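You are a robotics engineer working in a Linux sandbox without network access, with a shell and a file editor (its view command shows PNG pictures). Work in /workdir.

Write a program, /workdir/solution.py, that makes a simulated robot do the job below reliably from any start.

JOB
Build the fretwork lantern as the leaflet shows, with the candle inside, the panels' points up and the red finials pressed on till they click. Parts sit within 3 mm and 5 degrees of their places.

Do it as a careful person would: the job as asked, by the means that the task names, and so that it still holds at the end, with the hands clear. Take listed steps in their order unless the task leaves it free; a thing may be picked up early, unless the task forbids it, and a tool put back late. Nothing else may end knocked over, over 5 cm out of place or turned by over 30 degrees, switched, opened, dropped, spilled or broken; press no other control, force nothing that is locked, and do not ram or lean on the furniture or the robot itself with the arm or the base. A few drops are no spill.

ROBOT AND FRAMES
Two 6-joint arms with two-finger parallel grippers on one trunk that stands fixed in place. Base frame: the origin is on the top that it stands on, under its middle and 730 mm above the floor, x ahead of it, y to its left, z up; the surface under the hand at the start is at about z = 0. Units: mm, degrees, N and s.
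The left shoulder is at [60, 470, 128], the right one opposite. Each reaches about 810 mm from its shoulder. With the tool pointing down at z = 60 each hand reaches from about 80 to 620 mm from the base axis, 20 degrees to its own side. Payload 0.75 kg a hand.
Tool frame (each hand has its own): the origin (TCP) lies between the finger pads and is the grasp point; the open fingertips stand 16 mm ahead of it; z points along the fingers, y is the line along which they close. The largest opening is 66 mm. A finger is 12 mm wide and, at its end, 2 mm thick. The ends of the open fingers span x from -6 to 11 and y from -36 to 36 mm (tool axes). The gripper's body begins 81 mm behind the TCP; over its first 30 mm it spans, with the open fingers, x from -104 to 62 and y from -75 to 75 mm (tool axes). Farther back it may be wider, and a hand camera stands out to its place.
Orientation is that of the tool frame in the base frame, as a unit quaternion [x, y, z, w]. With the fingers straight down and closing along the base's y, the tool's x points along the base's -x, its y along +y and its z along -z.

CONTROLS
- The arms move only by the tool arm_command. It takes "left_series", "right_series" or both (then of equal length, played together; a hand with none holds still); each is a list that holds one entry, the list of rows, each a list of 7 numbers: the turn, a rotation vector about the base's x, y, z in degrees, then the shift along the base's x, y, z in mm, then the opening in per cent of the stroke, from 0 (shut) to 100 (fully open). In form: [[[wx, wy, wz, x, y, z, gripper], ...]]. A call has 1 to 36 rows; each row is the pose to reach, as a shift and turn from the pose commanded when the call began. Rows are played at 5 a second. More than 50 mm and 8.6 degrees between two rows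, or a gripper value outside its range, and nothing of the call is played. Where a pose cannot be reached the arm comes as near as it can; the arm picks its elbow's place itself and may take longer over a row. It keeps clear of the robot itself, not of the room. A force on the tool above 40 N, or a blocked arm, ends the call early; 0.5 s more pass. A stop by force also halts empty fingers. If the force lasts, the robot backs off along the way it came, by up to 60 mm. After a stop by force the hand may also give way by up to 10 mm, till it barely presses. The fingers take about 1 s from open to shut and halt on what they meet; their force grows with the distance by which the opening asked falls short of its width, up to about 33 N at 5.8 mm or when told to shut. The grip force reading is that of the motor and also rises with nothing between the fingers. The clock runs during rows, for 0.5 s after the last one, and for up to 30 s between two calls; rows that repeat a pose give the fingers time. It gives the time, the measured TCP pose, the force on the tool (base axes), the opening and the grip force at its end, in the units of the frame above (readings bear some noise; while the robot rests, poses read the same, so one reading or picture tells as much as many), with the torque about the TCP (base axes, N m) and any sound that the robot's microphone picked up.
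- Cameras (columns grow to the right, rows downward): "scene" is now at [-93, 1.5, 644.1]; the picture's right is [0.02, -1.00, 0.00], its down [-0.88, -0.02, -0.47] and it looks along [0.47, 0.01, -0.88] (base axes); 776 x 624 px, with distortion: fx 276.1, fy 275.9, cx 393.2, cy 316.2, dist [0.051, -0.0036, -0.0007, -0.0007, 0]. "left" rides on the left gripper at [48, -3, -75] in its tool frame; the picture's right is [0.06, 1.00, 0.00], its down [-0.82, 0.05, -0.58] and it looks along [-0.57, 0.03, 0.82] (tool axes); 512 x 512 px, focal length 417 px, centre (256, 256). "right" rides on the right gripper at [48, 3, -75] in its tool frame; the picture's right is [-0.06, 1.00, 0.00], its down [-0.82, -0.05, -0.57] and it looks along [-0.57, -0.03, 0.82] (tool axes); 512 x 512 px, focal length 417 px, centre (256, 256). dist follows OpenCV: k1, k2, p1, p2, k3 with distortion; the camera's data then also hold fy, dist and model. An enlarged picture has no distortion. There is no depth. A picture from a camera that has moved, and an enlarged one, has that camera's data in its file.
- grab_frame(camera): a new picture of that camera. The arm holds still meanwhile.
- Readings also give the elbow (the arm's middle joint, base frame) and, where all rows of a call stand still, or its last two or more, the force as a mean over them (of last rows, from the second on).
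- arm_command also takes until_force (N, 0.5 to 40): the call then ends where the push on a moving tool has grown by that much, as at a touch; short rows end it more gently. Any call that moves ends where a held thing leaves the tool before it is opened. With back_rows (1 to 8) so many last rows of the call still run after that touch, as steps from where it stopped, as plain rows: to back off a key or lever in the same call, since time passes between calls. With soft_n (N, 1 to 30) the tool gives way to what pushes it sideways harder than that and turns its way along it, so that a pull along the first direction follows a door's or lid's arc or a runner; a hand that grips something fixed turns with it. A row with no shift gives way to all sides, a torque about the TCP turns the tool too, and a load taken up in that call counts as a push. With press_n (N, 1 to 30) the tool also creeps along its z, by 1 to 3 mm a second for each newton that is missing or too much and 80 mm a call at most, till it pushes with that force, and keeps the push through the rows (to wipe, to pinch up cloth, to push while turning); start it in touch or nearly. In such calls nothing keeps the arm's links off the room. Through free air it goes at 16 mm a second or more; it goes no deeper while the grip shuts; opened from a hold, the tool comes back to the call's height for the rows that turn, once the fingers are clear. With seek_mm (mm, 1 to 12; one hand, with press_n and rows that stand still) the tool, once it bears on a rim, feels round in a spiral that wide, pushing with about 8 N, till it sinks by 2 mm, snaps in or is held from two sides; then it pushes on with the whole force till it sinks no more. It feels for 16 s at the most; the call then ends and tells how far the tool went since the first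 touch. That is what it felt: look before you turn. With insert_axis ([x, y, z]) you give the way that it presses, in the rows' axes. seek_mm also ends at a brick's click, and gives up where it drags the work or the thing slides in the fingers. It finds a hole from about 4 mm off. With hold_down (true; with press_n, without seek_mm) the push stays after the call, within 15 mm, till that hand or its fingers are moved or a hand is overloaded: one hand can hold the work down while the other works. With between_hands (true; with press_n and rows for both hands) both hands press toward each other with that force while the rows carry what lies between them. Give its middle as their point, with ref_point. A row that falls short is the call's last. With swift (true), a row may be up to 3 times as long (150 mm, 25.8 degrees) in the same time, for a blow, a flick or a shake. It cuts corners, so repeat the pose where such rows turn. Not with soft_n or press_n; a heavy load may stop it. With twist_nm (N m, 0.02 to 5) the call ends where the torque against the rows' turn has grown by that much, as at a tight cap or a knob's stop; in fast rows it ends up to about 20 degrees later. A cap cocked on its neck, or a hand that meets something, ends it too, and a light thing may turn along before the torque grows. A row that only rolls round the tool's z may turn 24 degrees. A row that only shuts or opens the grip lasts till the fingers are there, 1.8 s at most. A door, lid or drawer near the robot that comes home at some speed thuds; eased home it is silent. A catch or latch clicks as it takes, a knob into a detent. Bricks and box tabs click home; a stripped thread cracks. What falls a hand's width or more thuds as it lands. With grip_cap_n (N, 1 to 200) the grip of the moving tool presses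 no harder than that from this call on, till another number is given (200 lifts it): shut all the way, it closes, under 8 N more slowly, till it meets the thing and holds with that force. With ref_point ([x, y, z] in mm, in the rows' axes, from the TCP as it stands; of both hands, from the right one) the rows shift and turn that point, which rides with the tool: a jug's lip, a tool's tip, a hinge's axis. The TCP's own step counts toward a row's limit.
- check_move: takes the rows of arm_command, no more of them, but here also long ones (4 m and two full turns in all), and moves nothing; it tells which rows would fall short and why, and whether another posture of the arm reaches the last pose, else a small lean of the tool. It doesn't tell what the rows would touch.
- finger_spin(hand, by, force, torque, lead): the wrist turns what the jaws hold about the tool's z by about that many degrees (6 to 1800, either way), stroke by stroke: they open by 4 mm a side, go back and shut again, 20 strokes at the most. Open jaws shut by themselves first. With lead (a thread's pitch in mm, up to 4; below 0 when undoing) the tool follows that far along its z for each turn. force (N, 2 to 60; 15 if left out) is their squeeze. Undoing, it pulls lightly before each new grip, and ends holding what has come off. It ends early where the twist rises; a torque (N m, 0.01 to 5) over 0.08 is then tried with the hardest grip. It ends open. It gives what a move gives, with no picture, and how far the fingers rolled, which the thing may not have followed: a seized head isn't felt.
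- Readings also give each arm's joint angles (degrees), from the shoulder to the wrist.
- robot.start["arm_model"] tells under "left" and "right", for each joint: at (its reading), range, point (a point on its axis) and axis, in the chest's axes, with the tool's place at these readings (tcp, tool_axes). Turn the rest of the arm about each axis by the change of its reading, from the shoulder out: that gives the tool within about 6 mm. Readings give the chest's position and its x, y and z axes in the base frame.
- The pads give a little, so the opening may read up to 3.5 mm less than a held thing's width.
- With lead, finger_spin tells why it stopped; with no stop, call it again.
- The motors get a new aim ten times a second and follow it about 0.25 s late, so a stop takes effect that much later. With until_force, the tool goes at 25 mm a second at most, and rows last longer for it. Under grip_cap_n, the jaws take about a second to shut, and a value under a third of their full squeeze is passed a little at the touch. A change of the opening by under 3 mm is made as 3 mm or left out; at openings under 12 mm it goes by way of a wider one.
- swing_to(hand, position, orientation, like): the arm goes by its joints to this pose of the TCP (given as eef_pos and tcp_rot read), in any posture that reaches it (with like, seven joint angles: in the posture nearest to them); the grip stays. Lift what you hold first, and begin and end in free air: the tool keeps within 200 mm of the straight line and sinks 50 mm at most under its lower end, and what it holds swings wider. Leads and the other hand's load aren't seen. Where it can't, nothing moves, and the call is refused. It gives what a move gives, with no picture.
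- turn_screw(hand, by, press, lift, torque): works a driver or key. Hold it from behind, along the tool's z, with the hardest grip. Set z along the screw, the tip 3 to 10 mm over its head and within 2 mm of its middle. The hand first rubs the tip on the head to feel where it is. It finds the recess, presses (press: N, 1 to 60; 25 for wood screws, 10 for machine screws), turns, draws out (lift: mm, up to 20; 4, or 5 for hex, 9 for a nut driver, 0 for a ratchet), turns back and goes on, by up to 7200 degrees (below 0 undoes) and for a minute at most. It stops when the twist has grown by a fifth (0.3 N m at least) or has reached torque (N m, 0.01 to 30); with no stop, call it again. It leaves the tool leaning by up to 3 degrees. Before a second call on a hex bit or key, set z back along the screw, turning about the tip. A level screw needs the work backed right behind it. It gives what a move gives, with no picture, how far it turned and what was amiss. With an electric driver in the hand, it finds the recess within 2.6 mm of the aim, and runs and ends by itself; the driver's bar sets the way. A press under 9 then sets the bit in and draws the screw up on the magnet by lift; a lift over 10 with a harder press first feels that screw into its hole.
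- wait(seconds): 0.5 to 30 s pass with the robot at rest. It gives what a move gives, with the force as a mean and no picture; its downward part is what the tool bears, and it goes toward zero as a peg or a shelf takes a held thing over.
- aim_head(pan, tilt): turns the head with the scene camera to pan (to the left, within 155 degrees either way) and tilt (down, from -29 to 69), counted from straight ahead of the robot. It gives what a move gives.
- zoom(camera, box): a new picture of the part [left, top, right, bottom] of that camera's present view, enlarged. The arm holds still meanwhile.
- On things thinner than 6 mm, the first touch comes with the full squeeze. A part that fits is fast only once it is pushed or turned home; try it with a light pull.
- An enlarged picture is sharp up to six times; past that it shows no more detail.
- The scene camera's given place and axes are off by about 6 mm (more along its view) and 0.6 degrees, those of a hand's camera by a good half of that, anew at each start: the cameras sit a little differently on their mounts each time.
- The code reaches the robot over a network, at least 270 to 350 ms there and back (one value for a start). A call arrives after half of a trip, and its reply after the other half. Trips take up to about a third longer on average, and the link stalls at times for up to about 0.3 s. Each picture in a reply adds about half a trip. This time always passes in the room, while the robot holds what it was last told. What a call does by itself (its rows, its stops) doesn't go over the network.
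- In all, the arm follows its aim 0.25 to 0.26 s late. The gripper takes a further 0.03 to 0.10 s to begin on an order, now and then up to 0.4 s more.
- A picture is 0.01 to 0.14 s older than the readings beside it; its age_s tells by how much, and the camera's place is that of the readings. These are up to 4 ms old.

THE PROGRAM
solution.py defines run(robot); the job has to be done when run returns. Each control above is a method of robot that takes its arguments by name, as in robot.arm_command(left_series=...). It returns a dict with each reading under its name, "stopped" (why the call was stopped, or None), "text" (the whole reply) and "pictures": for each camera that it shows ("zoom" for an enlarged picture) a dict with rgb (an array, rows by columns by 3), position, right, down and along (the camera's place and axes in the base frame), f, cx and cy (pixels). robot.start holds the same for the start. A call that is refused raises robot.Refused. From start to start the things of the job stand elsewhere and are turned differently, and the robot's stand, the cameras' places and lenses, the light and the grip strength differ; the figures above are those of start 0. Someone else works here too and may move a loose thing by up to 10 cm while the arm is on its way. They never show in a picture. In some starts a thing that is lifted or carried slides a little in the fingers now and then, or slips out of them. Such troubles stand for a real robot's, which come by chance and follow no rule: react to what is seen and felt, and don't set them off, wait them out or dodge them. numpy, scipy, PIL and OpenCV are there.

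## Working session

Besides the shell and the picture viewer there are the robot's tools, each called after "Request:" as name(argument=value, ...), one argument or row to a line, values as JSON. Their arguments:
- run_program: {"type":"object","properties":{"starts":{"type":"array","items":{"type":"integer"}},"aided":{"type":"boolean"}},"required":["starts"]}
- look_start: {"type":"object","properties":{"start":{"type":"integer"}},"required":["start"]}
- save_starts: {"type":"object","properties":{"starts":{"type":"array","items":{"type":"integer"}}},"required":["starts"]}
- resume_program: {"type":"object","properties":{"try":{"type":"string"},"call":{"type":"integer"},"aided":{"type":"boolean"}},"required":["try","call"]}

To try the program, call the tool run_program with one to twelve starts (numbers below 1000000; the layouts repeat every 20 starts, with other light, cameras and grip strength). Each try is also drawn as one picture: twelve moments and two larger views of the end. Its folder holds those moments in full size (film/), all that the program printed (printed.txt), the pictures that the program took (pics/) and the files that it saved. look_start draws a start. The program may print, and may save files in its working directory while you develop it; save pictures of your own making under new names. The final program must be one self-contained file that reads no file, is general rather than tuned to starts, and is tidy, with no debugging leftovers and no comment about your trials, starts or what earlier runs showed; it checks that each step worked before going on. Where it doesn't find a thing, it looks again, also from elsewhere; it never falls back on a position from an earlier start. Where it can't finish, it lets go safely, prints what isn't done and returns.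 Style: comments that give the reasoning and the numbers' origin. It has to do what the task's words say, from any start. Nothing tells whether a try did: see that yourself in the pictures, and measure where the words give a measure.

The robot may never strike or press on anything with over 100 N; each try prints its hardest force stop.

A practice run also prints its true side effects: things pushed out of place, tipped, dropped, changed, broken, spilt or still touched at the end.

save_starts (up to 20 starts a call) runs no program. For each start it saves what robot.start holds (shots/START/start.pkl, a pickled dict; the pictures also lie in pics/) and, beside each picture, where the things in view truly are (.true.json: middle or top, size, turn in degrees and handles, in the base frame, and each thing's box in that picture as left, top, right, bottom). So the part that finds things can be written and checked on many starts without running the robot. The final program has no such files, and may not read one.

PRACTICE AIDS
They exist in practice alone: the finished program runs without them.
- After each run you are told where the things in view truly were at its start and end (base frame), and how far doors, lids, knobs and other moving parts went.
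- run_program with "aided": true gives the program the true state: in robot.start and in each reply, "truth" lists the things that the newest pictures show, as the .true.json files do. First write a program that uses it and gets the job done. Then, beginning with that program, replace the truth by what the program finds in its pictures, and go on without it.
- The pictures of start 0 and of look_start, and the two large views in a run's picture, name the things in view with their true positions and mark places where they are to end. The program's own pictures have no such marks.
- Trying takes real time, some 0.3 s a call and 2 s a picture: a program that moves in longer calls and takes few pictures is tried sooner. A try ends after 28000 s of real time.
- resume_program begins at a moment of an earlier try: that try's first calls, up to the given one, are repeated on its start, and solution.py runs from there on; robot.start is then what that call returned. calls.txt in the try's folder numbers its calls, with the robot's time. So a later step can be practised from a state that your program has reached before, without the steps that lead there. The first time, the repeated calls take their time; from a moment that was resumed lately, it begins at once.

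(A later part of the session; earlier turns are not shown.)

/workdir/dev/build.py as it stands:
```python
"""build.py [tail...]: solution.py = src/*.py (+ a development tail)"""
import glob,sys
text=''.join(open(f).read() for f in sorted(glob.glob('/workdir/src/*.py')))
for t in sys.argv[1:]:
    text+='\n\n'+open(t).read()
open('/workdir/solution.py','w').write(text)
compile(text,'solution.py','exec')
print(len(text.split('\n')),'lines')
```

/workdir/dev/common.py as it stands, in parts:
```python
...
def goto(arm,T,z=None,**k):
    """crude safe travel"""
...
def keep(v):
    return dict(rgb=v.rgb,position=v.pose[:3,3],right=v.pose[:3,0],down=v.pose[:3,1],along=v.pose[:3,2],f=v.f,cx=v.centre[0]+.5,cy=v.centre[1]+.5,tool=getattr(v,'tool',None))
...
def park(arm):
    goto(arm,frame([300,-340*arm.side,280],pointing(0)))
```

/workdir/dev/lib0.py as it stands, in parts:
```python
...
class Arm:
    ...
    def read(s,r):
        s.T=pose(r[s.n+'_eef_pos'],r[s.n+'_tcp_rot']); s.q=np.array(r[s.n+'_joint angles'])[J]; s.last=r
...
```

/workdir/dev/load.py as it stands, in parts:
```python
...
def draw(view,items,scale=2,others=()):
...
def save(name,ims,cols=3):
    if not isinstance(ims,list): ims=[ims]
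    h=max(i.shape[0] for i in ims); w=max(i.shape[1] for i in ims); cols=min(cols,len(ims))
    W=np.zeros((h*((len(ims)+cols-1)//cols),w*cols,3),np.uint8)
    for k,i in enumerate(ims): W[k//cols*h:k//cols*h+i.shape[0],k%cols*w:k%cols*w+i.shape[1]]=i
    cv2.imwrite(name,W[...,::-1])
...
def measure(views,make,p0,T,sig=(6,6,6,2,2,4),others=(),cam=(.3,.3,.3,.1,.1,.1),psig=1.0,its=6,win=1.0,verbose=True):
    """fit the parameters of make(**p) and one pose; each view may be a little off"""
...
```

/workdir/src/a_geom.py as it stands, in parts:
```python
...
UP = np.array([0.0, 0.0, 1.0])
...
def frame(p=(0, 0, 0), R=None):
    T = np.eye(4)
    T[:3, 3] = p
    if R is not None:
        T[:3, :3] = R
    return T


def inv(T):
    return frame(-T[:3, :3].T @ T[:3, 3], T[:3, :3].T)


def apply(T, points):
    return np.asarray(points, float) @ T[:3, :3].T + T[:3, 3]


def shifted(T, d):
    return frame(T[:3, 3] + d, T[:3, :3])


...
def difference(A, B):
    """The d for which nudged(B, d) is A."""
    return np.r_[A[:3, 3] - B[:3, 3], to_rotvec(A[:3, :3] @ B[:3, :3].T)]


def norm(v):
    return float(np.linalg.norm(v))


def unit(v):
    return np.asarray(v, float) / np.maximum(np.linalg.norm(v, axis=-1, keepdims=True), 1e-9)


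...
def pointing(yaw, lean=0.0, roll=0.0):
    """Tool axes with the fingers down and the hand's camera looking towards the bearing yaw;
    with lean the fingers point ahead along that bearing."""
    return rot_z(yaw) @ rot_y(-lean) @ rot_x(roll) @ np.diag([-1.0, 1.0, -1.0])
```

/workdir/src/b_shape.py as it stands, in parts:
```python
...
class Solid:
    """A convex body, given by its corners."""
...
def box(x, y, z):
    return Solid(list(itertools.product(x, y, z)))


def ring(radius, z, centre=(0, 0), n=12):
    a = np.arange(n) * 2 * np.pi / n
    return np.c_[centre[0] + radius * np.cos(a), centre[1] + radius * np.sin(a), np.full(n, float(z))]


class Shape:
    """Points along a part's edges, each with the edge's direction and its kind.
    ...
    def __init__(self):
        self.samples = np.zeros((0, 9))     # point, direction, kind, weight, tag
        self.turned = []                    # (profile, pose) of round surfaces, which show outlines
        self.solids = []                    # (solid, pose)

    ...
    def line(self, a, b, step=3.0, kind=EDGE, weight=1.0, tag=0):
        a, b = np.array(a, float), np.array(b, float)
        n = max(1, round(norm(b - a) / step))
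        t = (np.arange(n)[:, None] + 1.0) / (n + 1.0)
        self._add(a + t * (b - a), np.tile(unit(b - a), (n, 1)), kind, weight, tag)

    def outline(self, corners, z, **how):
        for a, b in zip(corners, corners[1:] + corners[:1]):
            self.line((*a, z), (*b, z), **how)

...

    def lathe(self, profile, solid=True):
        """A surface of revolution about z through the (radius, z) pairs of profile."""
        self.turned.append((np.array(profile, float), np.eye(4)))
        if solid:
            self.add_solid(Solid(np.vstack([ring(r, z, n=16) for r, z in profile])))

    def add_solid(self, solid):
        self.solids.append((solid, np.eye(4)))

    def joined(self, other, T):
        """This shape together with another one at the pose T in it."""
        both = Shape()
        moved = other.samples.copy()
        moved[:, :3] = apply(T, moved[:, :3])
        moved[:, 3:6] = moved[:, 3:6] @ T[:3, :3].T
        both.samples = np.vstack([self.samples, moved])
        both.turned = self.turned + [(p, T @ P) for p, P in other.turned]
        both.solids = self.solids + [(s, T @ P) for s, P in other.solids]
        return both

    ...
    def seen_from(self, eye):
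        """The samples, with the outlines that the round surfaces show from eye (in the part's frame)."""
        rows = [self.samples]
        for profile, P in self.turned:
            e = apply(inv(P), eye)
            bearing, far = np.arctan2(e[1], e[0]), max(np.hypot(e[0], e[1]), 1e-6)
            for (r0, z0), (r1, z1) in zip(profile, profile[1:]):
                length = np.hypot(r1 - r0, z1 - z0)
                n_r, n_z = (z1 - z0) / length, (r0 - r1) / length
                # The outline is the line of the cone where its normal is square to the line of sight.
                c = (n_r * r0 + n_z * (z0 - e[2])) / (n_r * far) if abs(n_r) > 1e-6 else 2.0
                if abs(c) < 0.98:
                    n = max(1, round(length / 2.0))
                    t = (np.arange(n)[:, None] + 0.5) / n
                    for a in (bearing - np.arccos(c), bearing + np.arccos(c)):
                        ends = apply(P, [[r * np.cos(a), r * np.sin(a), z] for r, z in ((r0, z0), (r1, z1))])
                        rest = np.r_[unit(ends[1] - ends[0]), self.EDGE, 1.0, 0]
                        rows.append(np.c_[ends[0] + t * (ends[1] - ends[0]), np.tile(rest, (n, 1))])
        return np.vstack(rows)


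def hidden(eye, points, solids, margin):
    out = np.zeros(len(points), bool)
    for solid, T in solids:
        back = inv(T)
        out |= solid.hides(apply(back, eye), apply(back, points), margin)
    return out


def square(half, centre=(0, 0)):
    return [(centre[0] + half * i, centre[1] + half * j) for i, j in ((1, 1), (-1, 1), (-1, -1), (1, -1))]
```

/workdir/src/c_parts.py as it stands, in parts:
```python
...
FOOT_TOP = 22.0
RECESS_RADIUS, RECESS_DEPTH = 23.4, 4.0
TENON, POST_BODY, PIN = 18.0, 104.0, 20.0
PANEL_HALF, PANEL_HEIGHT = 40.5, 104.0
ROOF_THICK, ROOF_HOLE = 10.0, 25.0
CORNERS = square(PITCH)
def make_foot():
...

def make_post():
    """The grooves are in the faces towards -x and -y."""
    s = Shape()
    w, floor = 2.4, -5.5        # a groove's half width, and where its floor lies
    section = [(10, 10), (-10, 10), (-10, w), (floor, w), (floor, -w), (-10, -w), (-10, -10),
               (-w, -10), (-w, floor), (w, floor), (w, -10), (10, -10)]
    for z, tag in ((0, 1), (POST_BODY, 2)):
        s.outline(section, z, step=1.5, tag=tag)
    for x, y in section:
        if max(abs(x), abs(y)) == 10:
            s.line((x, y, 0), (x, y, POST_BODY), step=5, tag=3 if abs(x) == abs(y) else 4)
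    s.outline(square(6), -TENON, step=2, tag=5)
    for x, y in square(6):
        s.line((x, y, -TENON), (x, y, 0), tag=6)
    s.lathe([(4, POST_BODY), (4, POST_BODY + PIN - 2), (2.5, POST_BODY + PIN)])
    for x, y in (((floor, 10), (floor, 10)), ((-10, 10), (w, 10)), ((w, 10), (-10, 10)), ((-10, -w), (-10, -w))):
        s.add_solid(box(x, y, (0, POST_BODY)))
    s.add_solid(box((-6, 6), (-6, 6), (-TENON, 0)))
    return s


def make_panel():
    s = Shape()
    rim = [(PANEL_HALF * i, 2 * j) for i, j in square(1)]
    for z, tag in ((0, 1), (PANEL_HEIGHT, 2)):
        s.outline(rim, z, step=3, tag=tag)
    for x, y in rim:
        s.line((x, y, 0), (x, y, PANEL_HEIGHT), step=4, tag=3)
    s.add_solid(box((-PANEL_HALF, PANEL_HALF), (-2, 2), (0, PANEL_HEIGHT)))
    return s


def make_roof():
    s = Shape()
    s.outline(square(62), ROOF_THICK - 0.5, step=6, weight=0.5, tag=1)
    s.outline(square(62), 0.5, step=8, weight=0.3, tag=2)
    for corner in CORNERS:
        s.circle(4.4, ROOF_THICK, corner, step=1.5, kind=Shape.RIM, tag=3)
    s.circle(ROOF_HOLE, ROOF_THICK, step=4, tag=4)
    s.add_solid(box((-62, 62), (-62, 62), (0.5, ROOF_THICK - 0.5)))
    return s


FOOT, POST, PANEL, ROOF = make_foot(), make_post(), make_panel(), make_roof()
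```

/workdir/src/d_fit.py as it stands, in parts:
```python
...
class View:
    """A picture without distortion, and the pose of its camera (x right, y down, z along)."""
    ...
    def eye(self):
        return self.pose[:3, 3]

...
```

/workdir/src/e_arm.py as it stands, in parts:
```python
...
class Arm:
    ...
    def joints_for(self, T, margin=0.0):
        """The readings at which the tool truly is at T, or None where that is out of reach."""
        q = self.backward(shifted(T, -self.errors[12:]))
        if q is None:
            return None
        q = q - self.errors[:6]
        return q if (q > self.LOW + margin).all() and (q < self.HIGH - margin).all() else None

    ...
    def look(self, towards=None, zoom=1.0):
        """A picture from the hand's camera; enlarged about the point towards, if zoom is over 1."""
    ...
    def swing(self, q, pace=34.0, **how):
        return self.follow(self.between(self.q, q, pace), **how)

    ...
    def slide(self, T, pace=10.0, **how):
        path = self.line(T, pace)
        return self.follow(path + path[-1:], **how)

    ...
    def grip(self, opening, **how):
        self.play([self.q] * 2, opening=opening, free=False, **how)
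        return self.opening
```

```bash
cd /workdir; cat > /tmp/e.py <<'E'
exec(open('/workdir/dev/load.py').read())
d='/workdir/runs/011_start0/'
V=pickle.load(open(d+'views.pkl','rb')); H=pickle.load(open(d+'hands.pkl','rb')); held=pickle.load(open(d+'held.pkl','rb'))
ims=[v['rgb'] for k in V for v in V[k][1]]+[h[0]['rgb'] for h in H]+[held[0]['rgb']]+[h[0]['rgb'] for h in held[1:]]+[held[1][1]['rgb']]
save('/tmp/m.png',[cv2.resize(i,(380,380),interpolation=cv2.INTER_AREA) for i in ims],5)
E
python3 /tmp/e.py
```

```text
(no output)
```

View /tmp/m.png

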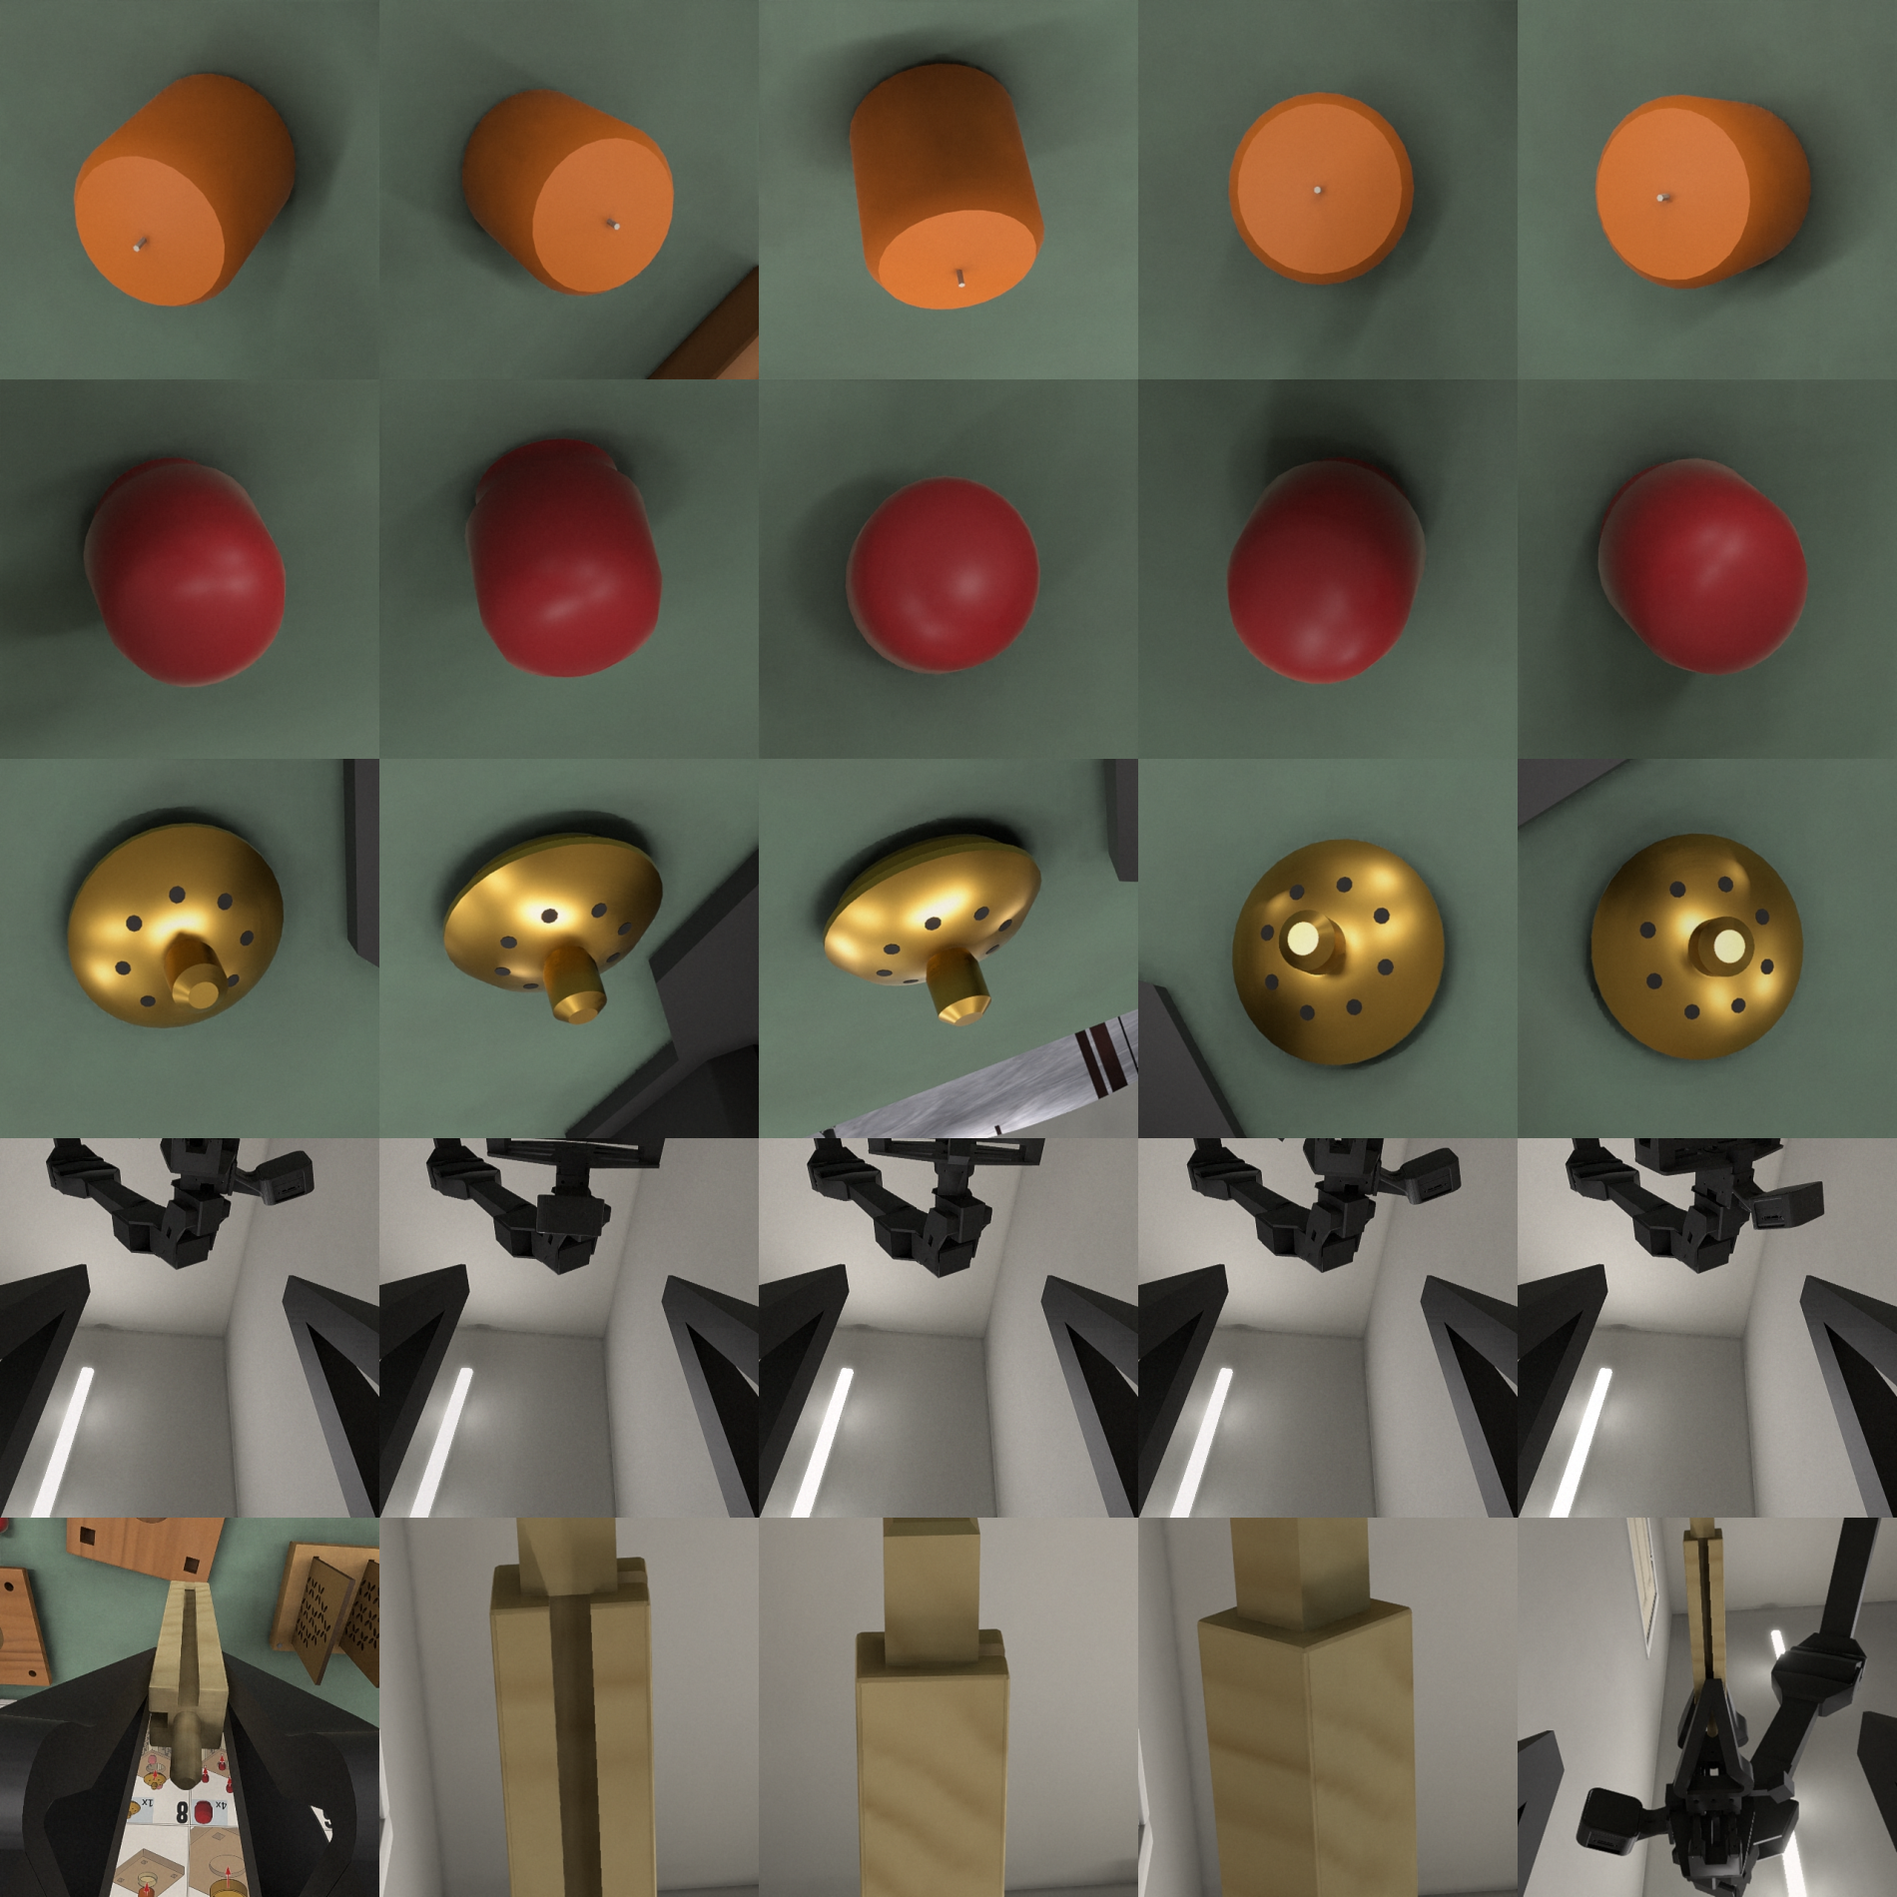

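```bash
cd /workdir; python3 - <<'E'
s=open('src/b_shape.py').read()
a=s.index("    def lathe("); b=s.index("    def add_solid")
s=s[:a]+'''    def lathe(self, profile, creases=(), step=2.0):
        """A convex body of revolution about z through the (radius, z) pairs of profile, from the bottom up.
        It shows its outline, and an edge all round at the pairs whose numbers are in creases."""
        self.turned.append((np.array(profile, float), creases, step, np.eye(4)))
        self.add_solid(Solid(np.vstack([ring(r, z, n=16) for r, z in profile])))

'''+s[b:]
s=s.replace("[(p, T @ P) for p, P in other.turned]","[(*rest, T @ P) for *rest, P in other.turned]")
s=s.replace("# (profile, pose) of round surfaces, which show outlines","# round bodies, whose edges depend on the point of view")
a=s.index("        rows = [self.samples]"); b=s.index("def hidden")
s=s[:a]+'''        rows = [self.samples]
        for profile, creases, step, P in self.turned:
            points, directions = outline_of(profile, creases, step, apply(inv(P), eye))
            rest = np.tile([self.EDGE, 1.0, 0], (len(points), 1))
            rows.append(np.c_[apply(P, points), directions @ P[:3, :3].T, rest])
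        return np.vstack(rows)


def outline_of(profile, creases, step, eye):
    """Points and directions along the edges that a body of revolution shows from eye."""
    normals = np.vstack([[0, -1], unit(np.diff(profile, axis=0))[:, ::-1] * (1, -1), [0, 1]])
    bearing, far = np.arctan2(eye[1], eye[0]), max(np.hypot(eye[0], eye[1]), 1e-6)
    points, directions = [], []
    for k, (r, z) in enumerate(profile):
        # A circle of the profile is an outline where one face beside it turns to the eye and the other away.
        circle = ring(r, z, n=max(8, round(2 * np.pi * r / step)))
        out = unit(circle * (1, 1, 0))
        below, above = (n_r * (out @ eye - r) + n_z * (eye[2] - z) > 0 for n_r, n_z in normals[k:k + 2])
        shown = (below | above) if k in creases else (below != above)
        points.append(circle[shown])
        directions.append(np.cross(UP, out[shown]))
        # So are the two lines of the cone above it where its normal is square to the line of sight.
        n_r, n_z = normals[k + 1]
        c = (n_r * r + n_z * (z - eye[2])) / (n_r * far) if abs(n_r) > 1e-6 else 2.0
        if abs(c) < 0.98:
            n = max(1, round(norm(profile[k + 1] - profile[k]) / step))
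            t = (np.arange(n)[:, None] + 0.5) / n
            for a in (bearing - np.arccos(c), bearing + np.arccos(c)):
                low, high = (np.array([p * np.cos(a), p * np.sin(a), h]) for p, h in profile[k:k + 2])
                points.append(low + t * (high - low))
                directions.append(np.tile(unit(high - low), (n, 1)))
    return np.vstack(points), np.vstack(directions)


'''+s[b:]
open('src/b_shape.py','w').write(s)
E
cat > /tmp/e.py <<'E'
exec(open('/workdir/dev/load.py').read())
d='/workdir/runs/011_start0/'
VV=pickle.load(open(d+'views.pkl','rb')); held=pickle.load(open(d+'held.pkl','rb'))
ims=[]
def candle(r0=17.5,z1=1.5,R=19,z2=33,r3=16,H=36):
    s=Shape(); s.lathe([(r0,0),(R,z1),(R,z2),(r3,H)],creases=(3,),step=1.3); return s
def finial(r0=9,z1=3.5,z2=6,R=11,z3=17,r4=8.5,z4=22,r5=4):
    s=Shape(); s.lathe([(r0,0),(r0,z1)],step=.9); s.lathe([(r0,z1),(R,z2),(R,z3),(r4,z4),(r5,24)],step=.9); return s
def cowl(rs=26,zs=6,R=31,z1=7.5,r2=26,z2=14,r3=17,z3=19.5,z4=22,rk=8,z5=35.5,rt=4.5):
    s=Shape(); s.lathe([(rs,0),(rs,zs)],step=1.9); s.lathe([(R,zs),(R,z1),(r2,z2),(r3,z3),(rk,z4)],creases=(0,1),step=1.9); s.lathe([(rk,z4),(rk,z5),(rt,39)],creases=(1,2),step=1.1); return s
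import inspect
for name,fn in (('votive',candle),('finial',finial),('cowl',cowl)):
    T,vs=VV[name]; V=[View(v) for v in vs]
    p0={k:v.default for k,v in inspect.signature(fn).parameters.items()}
    p,T,Ts=measure(V,fn,p0,T,sig=(3,3,.5,.3,.3,.1),win=2.5,its=12,psig=1.5)
    ims+=[draw(V[k],[(fn(**p),Ts[k])],1) for k in (0,1,2,4)]
def ten(h=9.9,t=5.9,L=16):
    s=Shape(); s.outline(square(h),0,step=1.1); s.outline(square(t),-L,step=1.1)
    for x,y in square(h): s.line((x,y,0),(x,y,50),step=1.3)
    for x,y in square(t): s.line((x,y,0),(x,y,-L),step=1.3)
    s.add_solid(box((-h,h),(-h,h),(0,50))); s.add_solid(box((-t,t),(-t,t),(-L,0))); return s
for h in held[1:]:
    v=View(h[0]); T=h[2]@frame([0,0,92],np.diag([-1.,1,-1]))
    p,T,Ts=measure([v],lambda t,L:ten(9.9,t,L),dict(t=5.9,L=16),T,sig=(2,2,2,.5,.5,1))
    print(difference(T,h[2]@frame([0,0,92],np.diag([-1.,1,-1]))))
save('/tmp/m.png',ims,4)
E
python3 /tmp/e.py
```

```text
r0=17.50(1.50) z1=0.64(0.87) R=18.82(0.03) z2=33.02(0.87) r3=16.46(0.03) H=36.84(0.86)
  pose [ 160.01 -102.2     1.3 ] -33.95 0.21 support [0.99 0.99 0.99 1.   1.  ]
r0=8.84(0.10) z1=2.96(0.18) z2=5.16(0.19) R=10.99(0.03) z3=16.10(0.26) r4=9.43(0.10) z4=20.68(0.20) r5=4.00(1.50)
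  pose [ 341.35 -352.63   -0.54] -132.0 0.17 support [1.   0.91 1.   1.   1.  ]
rs=24.66(0.13) zs=6.86(0.09) R=30.94(0.04) z1=8.88(0.08) r2=24.28(0.40) z2=15.69(0.31) r3=16.89(1.36) z3=19.18(0.66) z4=21.75(0.11) rk=7.47(0.02) z5=35.91(0.08) rt=4.03(0.04)
  pose [  39.25 -316.03    0.2 ] -137.16 0.19 support [0.91 0.92 0.93 0.95 0.95]
t=6.07(0.08) L=16.00(1.00)
  pose [270.58  60.28 155.1 ] 0.5 0.64 support [0.97]
[-0.05  0.49 -0.37 -0.13  0.45  0.41]
t=6.07(0.06) L=16.56(0.13)
  pose [262.96  64.24 164.04] -89.8 2.61 support [0.99]
[ 1.95  2.14 -0.32  0.13  0.18  0.29]
t=6.10(0.06) L=16.00(1.00)
  pose [272.94  61.46 157.56] -134.96 0.65 support [0.99]
[ 3.07  3.67  0.19  0.02 -0.19  0.29]
```

View /tmp/m.png

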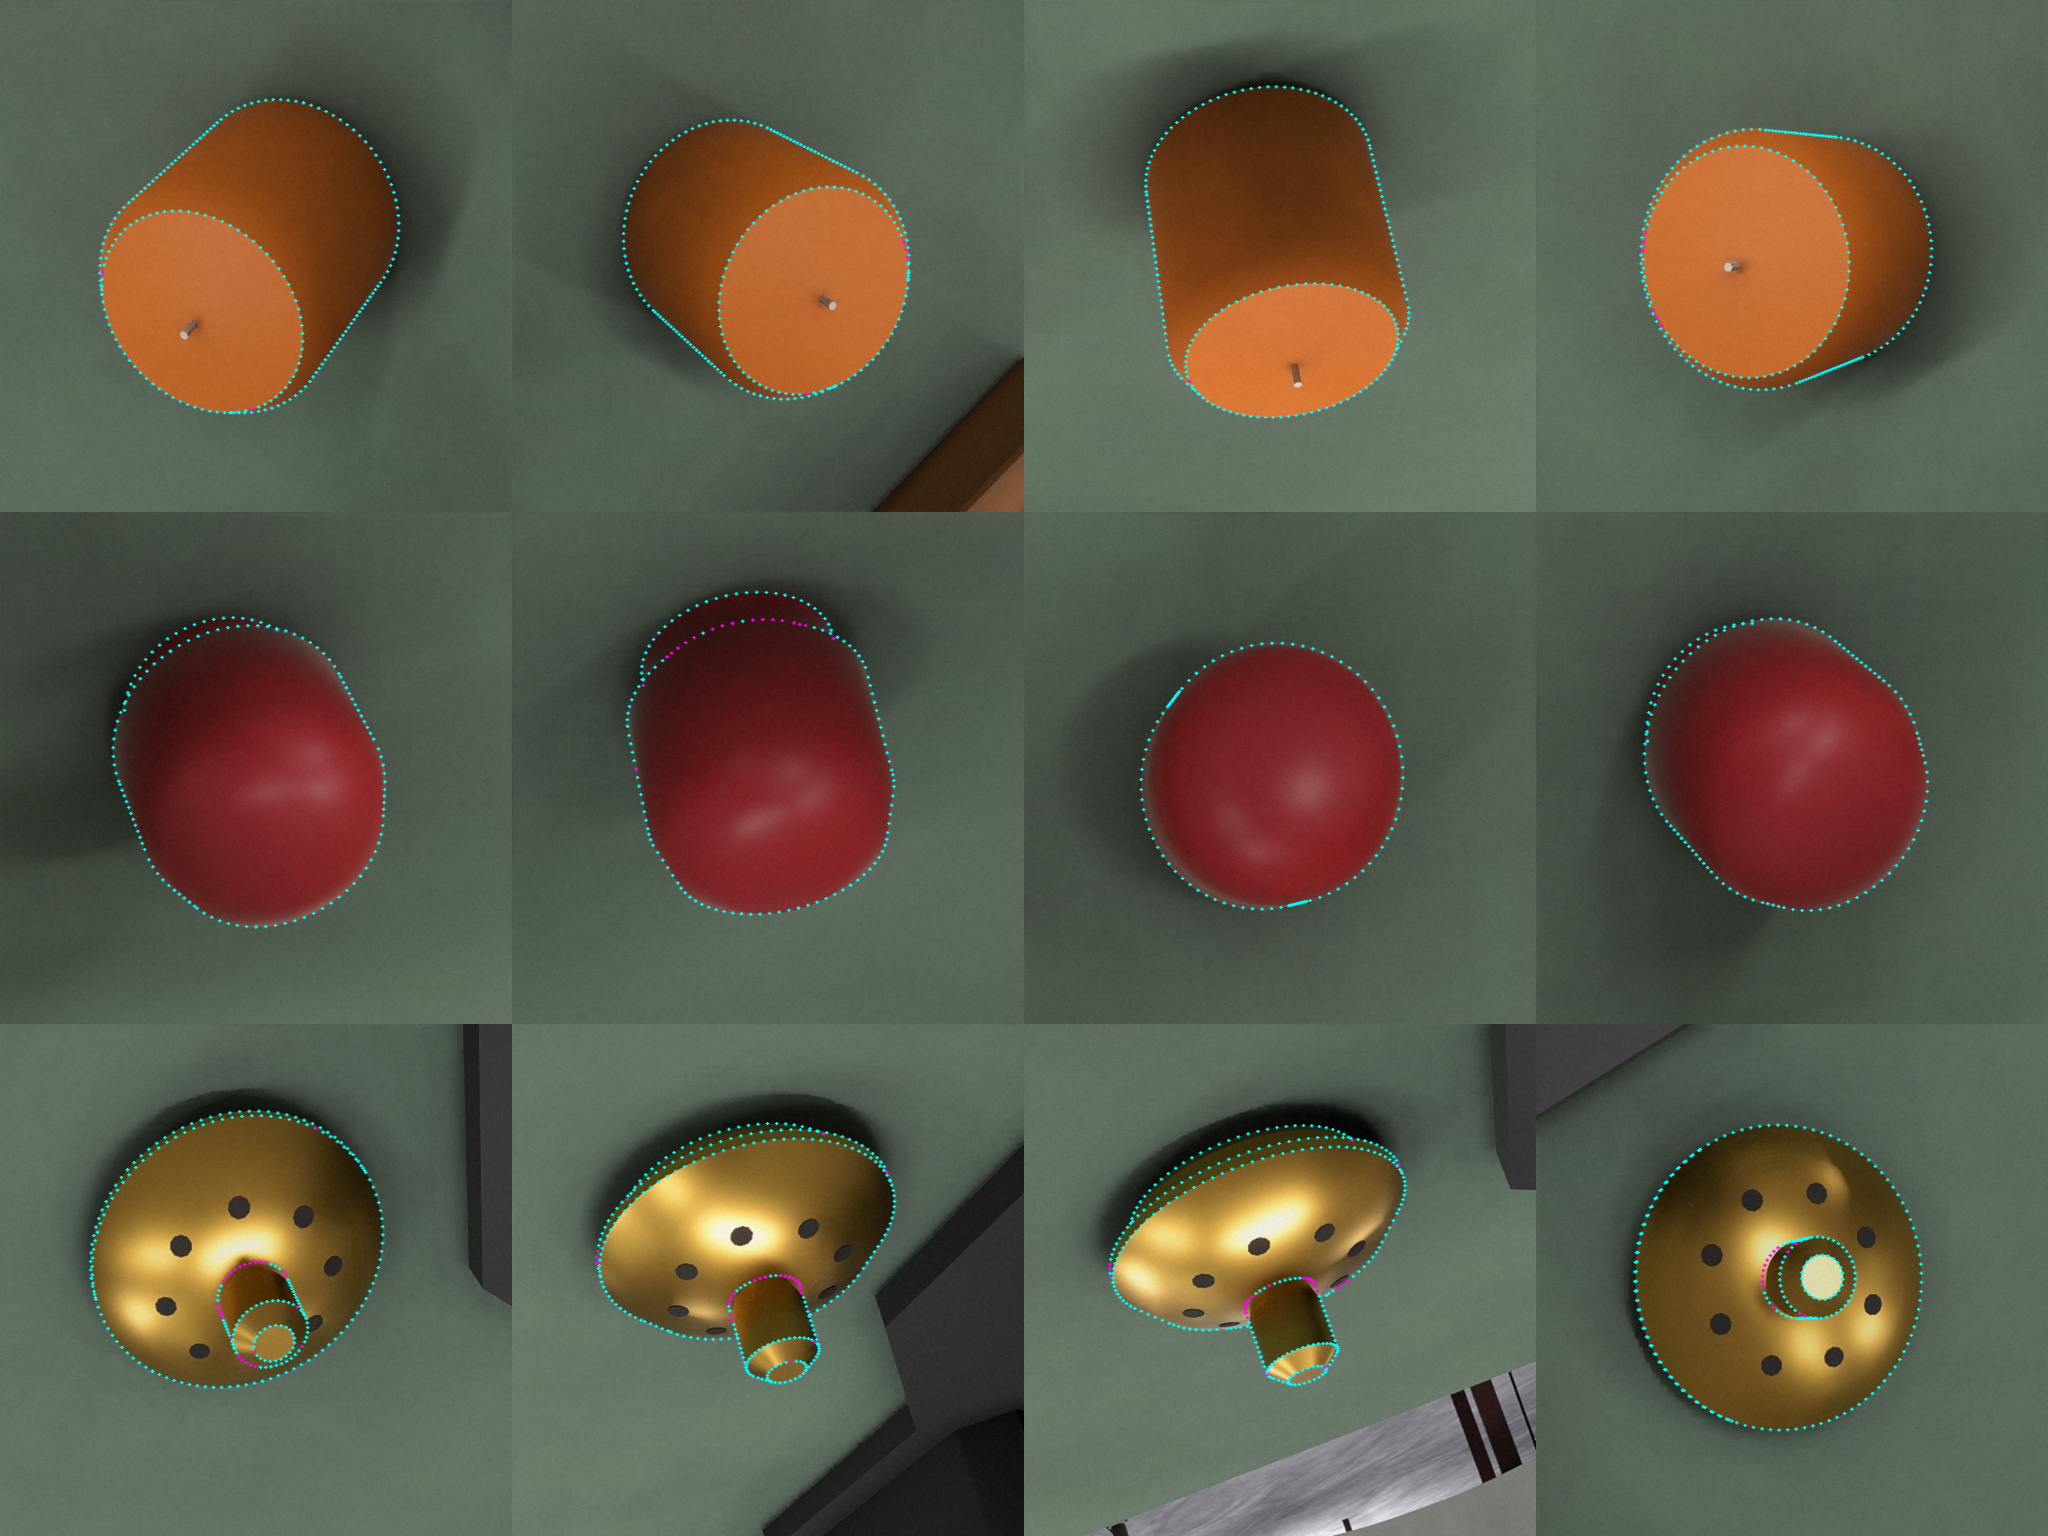

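```bash
cd /workdir; python3 - <<'E'
s=open('src/c_parts.py').read()
s=s.replace("23.4, 4.0","23.45, 4.8").replace("18.0, 104.0, 20.0","16.0, 105.0, 21.0").replace("10.0, 25.0","10.0, 26.4")
a=s.index("def make_post"); b=s.index("def make_panel")
s=s[:a]+'''def make_post():
    """The grooves, 5 mm wide and deep, are in the faces towards -x and -y."""
    s = Shape()
    h, w, floor = 9.88, 2.5, -5.0       # the rounded corners show 0.1 mm inside the 20 mm square
    section = [(h, h), (-h, h), (-h, w), (floor, w), (floor, -w), (-h, -w), (-h, -h),
               (-w, -h), (-w, floor), (w, floor), (w, -h), (h, -h)]
    for z, tag in ((0.2, 1), (POST_BODY - 0.2, 2)):
        s.outline(section, z, step=1.5, tag=tag)
    for x, y in section:
        if max(abs(x), abs(y)) == h:
            s.line((x, y, 0), (x, y, POST_BODY), step=5, tag=3 if abs(x) == abs(y) else 4)
    s.outline(square(6), -TENON, step=2, tag=5)
    for x, y in square(6):
        s.line((x, y, -TENON), (x, y, 0), tag=6)
    s.lathe([(3.5, POST_BODY - 1), (3.5, POST_BODY + PIN - 2), (2.0, POST_BODY + PIN)], creases=[2], step=1.5)
    for x, y in (((floor, h), (floor, h)), ((-h, h), (w, h)), ((w, h), (-h, h)), ((-h, -w), (-h, -w))):
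        s.add_solid(box(x, y, (0.2, POST_BODY - 0.2)))
    s.add_solid(box((-6, 6), (-6, 6), (-TENON, 0.2)))
    return s


'''+s[b:]
s=s.replace("s.outline(square(62), ROOF_THICK - 0.5","s.outline(square(61.65), ROOF_THICK - 0.45").replace("s.outline(square(62), 0.5","s.outline(square(61.65), 0.45").replace("s.circle(4.4,","s.circle(4.05,").replace("box((-62, 62), (-62, 62)","box((-61.6, 61.6), (-61.6, 61.6)")
s=s.replace("FOOT, POST, PANEL, ROOF = make_foot(), make_post(), make_panel(), make_roof()",'''def make_cup():
    s = Shape()
    s.lathe([(22.0, 0), (22.85, 1), (22.85, 14)], creases=[2])
    s.circle(20.8, 14, step=2)
    return s


def make_candle():
    s = Shape()
    s.lathe([(17.4, 0), (18.85, 2), (18.85, 34.2), (16.5, 38)], creases=[3])
    return s


def make_finial():
    s = Shape()
    s.lathe([(8.85, 0), (8.85, 3)], step=1.3)
    s.lathe([(8.85, 3), (11, 5.1), (11, 16), (9.4, 20.6), (5.5, 24)], step=1.0)
    return s


def make_cowl():
    s = Shape()
    s.lathe([(24.7, 0), (25.8, 2), (25.8, 7)], step=3)
    s.lathe([(30.95, 7), (30.95, 9), (24.3, 15.7), (16.9, 19.3), (7.5, 22)], creases=[1], step=3)
    s.lathe([(7.5, 20), (7.5, 36), (4, 39)], creases=[1, 2], step=1.5)
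    return s


FOOT, POST, PANEL, ROOF = make_foot(), make_post(), make_panel(), make_roof()
CUP, CANDLE, FINIAL, COWL = make_cup(), make_candle(), make_finial(), make_cowl()''')
open('src/c_parts.py','w').write(s)
E
cat >> dev/common.py <<'E'
LOG=[]
_play=Arm.play
def _logged(self,aims,opening=None,free=True,**how):
    q0,a0=self.q.copy(),self.aim.copy()
    r=_play(self,aims,opening,free,**how)
    LOG.append(dict(arm=self.name,q0=q0,a0=a0,aims=np.array(aims),q=self.q.copy(),aim=self.aim.copy(),band=self.band.copy(),free=free,how=how,goal=getattr(self,'_goal',None),reply={k:v for k,v in self.reply.items() if k not in('truth','pictures')}))
    self._goal=None
    return r
Arm.play=_logged
_follow=Arm.follow
def _fl(self,path,**how):
    self._goal=np.array(path[-1]); return _follow(self,path,**how)
Arm.follow=_fl
def dump(): pickle.dump(LOG,open('log.pkl','wb'))
E
cat > dev/t_measure.py <<'E'
def run(robot):
    L,R=Arm(robot,'left'),Arm(robot,'right')
    L.errors,R.errors,F=pickle.load(open('/workdir/dev/cal0.pkl','rb'))
    park(L);park(R)
    goto(L,frame([300,120,230],pointing(-90,62)),z=230)
    hands=[]
    for yaw,op in ((0,66),(90,66),(-90,66),(0,0),(45,30),(-45,30)):
        goto(R,frame([300,-110,200],pointing(yaw)),z=190); R.grip(op)
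        hands.append((keep(L.look()),R.tool,R.opening,keep(L.look(apply(R.tool,[0,0,-30]),2.0))))
    pickle.dump(hands,open('hands.pkl','wb'))
    R.grip(66); park(R); park(L)
    rng=np.random.default_rng(0)
    for i in range(14):
        G=frame([rng.uniform(190,300),rng.uniform(0,300),200],pointing(rng.uniform(-120,30)))
        if L.joints_for(G,3) is None: continue
        L.swing(L.joints_for(G))
        for k in range(4): L.slide(G,pace=5)
        G=shifted(G,[0,0,-25]); L.slide(G,pace=8)
        for k in range(3): L.slide(G,pace=5)
    dump()
E
python3 dev/build.py dev/common.py dev/t_measure.py
```

```text
859 lines
```

Request:
run_program(
  starts=[0],
)

```text
start 0: the program ran to its end; ended at 262 s after 157 calls; force stops 0; side effects: none; picture: runs/012_start0/film.png
truly, at the start (base frame, mm): lantern foot middle [220.0, 24.0, 11.0], turned 168.0 degrees; grooved post middle [173.0, 336.0, 75.0], turned 0.0 degrees; fretwork panel middle [303.0, 322.0, 56.0], turned 0.0 degrees; grooved post middle [173.0, 282.0, 75.0], turned 90.0 degrees; fretwork panel middle [303.0, 268.0, 56.0], turned 0.0 degrees; grooved post middle [173.0, 228.0, 75.0], turned -90.0 degrees; fretwork panel middle [303.0, 218.0, 56.0], turned 0.0 degrees; grooved post middle [173.0, 174.0, 75.0], turned 0.0 degrees; fretwork panel middle [303.0, 168.0, 56.0], turned 0.0 degrees; brass candle cup middle [429.0, -285.0, 7.0], turned 40.0 degrees; votive candle middle [160.0, -102.0, 20.0], turned -34.0 degrees; lantern roof middle [348.0, -155.0, 17.0], turned -90.0 degrees; brass cowl middle [40.0, -316.0, 20.0], turned -137.0 degrees; wooden finial middle [341.0, -352.0, 12.0], turned -132.0 degrees; wooden finial middle [384.0, 98.0, 12.0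], turned -40.0 degrees; wooden finial middle [362.0, 46.0, 12.0], turned -123.0 degrees
truly, at the end (base frame, mm): lantern foot middle [220.0, 24.0, 11.0], turned 168.0 degrees; grooved post middle [173.0, 336.0, 75.0], turned 0.0 degrees; fretwork panel middle [303.0, 322.0, 56.0], turned 0.0 degrees; grooved post middle [173.0, 282.0, 75.0], turned 90.0 degrees; fretwork panel middle [303.0, 268.0, 56.0], turned 0.0 degrees; grooved post middle [173.0, 228.0, 75.0], turned -90.0 degrees; fretwork panel middle [303.0, 218.0, 56.0], turned 0.0 degrees; grooved post middle [173.0, 174.0, 75.0], turned 0.0 degrees; fretwork panel middle [303.0, 168.0, 56.0], turned 0.0 degrees; brass candle cup middle [429.0, -285.0, 7.0], turned 40.0 degrees; votive candle middle [160.0, -102.0, 20.0], turned -34.0 degrees; lantern roof middle [348.0, -155.0, 17.0], turned -90.0 degrees; brass cowl middle [40.0, -316.0, 20.0], turned -137.0 degrees; wooden finial middle [341.0, -352.0, 12.0], turned -132.0 degrees; wooden finial middle [384.0, 98.0, 12.0], turned -40.0 degrees; wooden finial middle [362.0, 46.0, 12.0], turned -123.0 degrees
```

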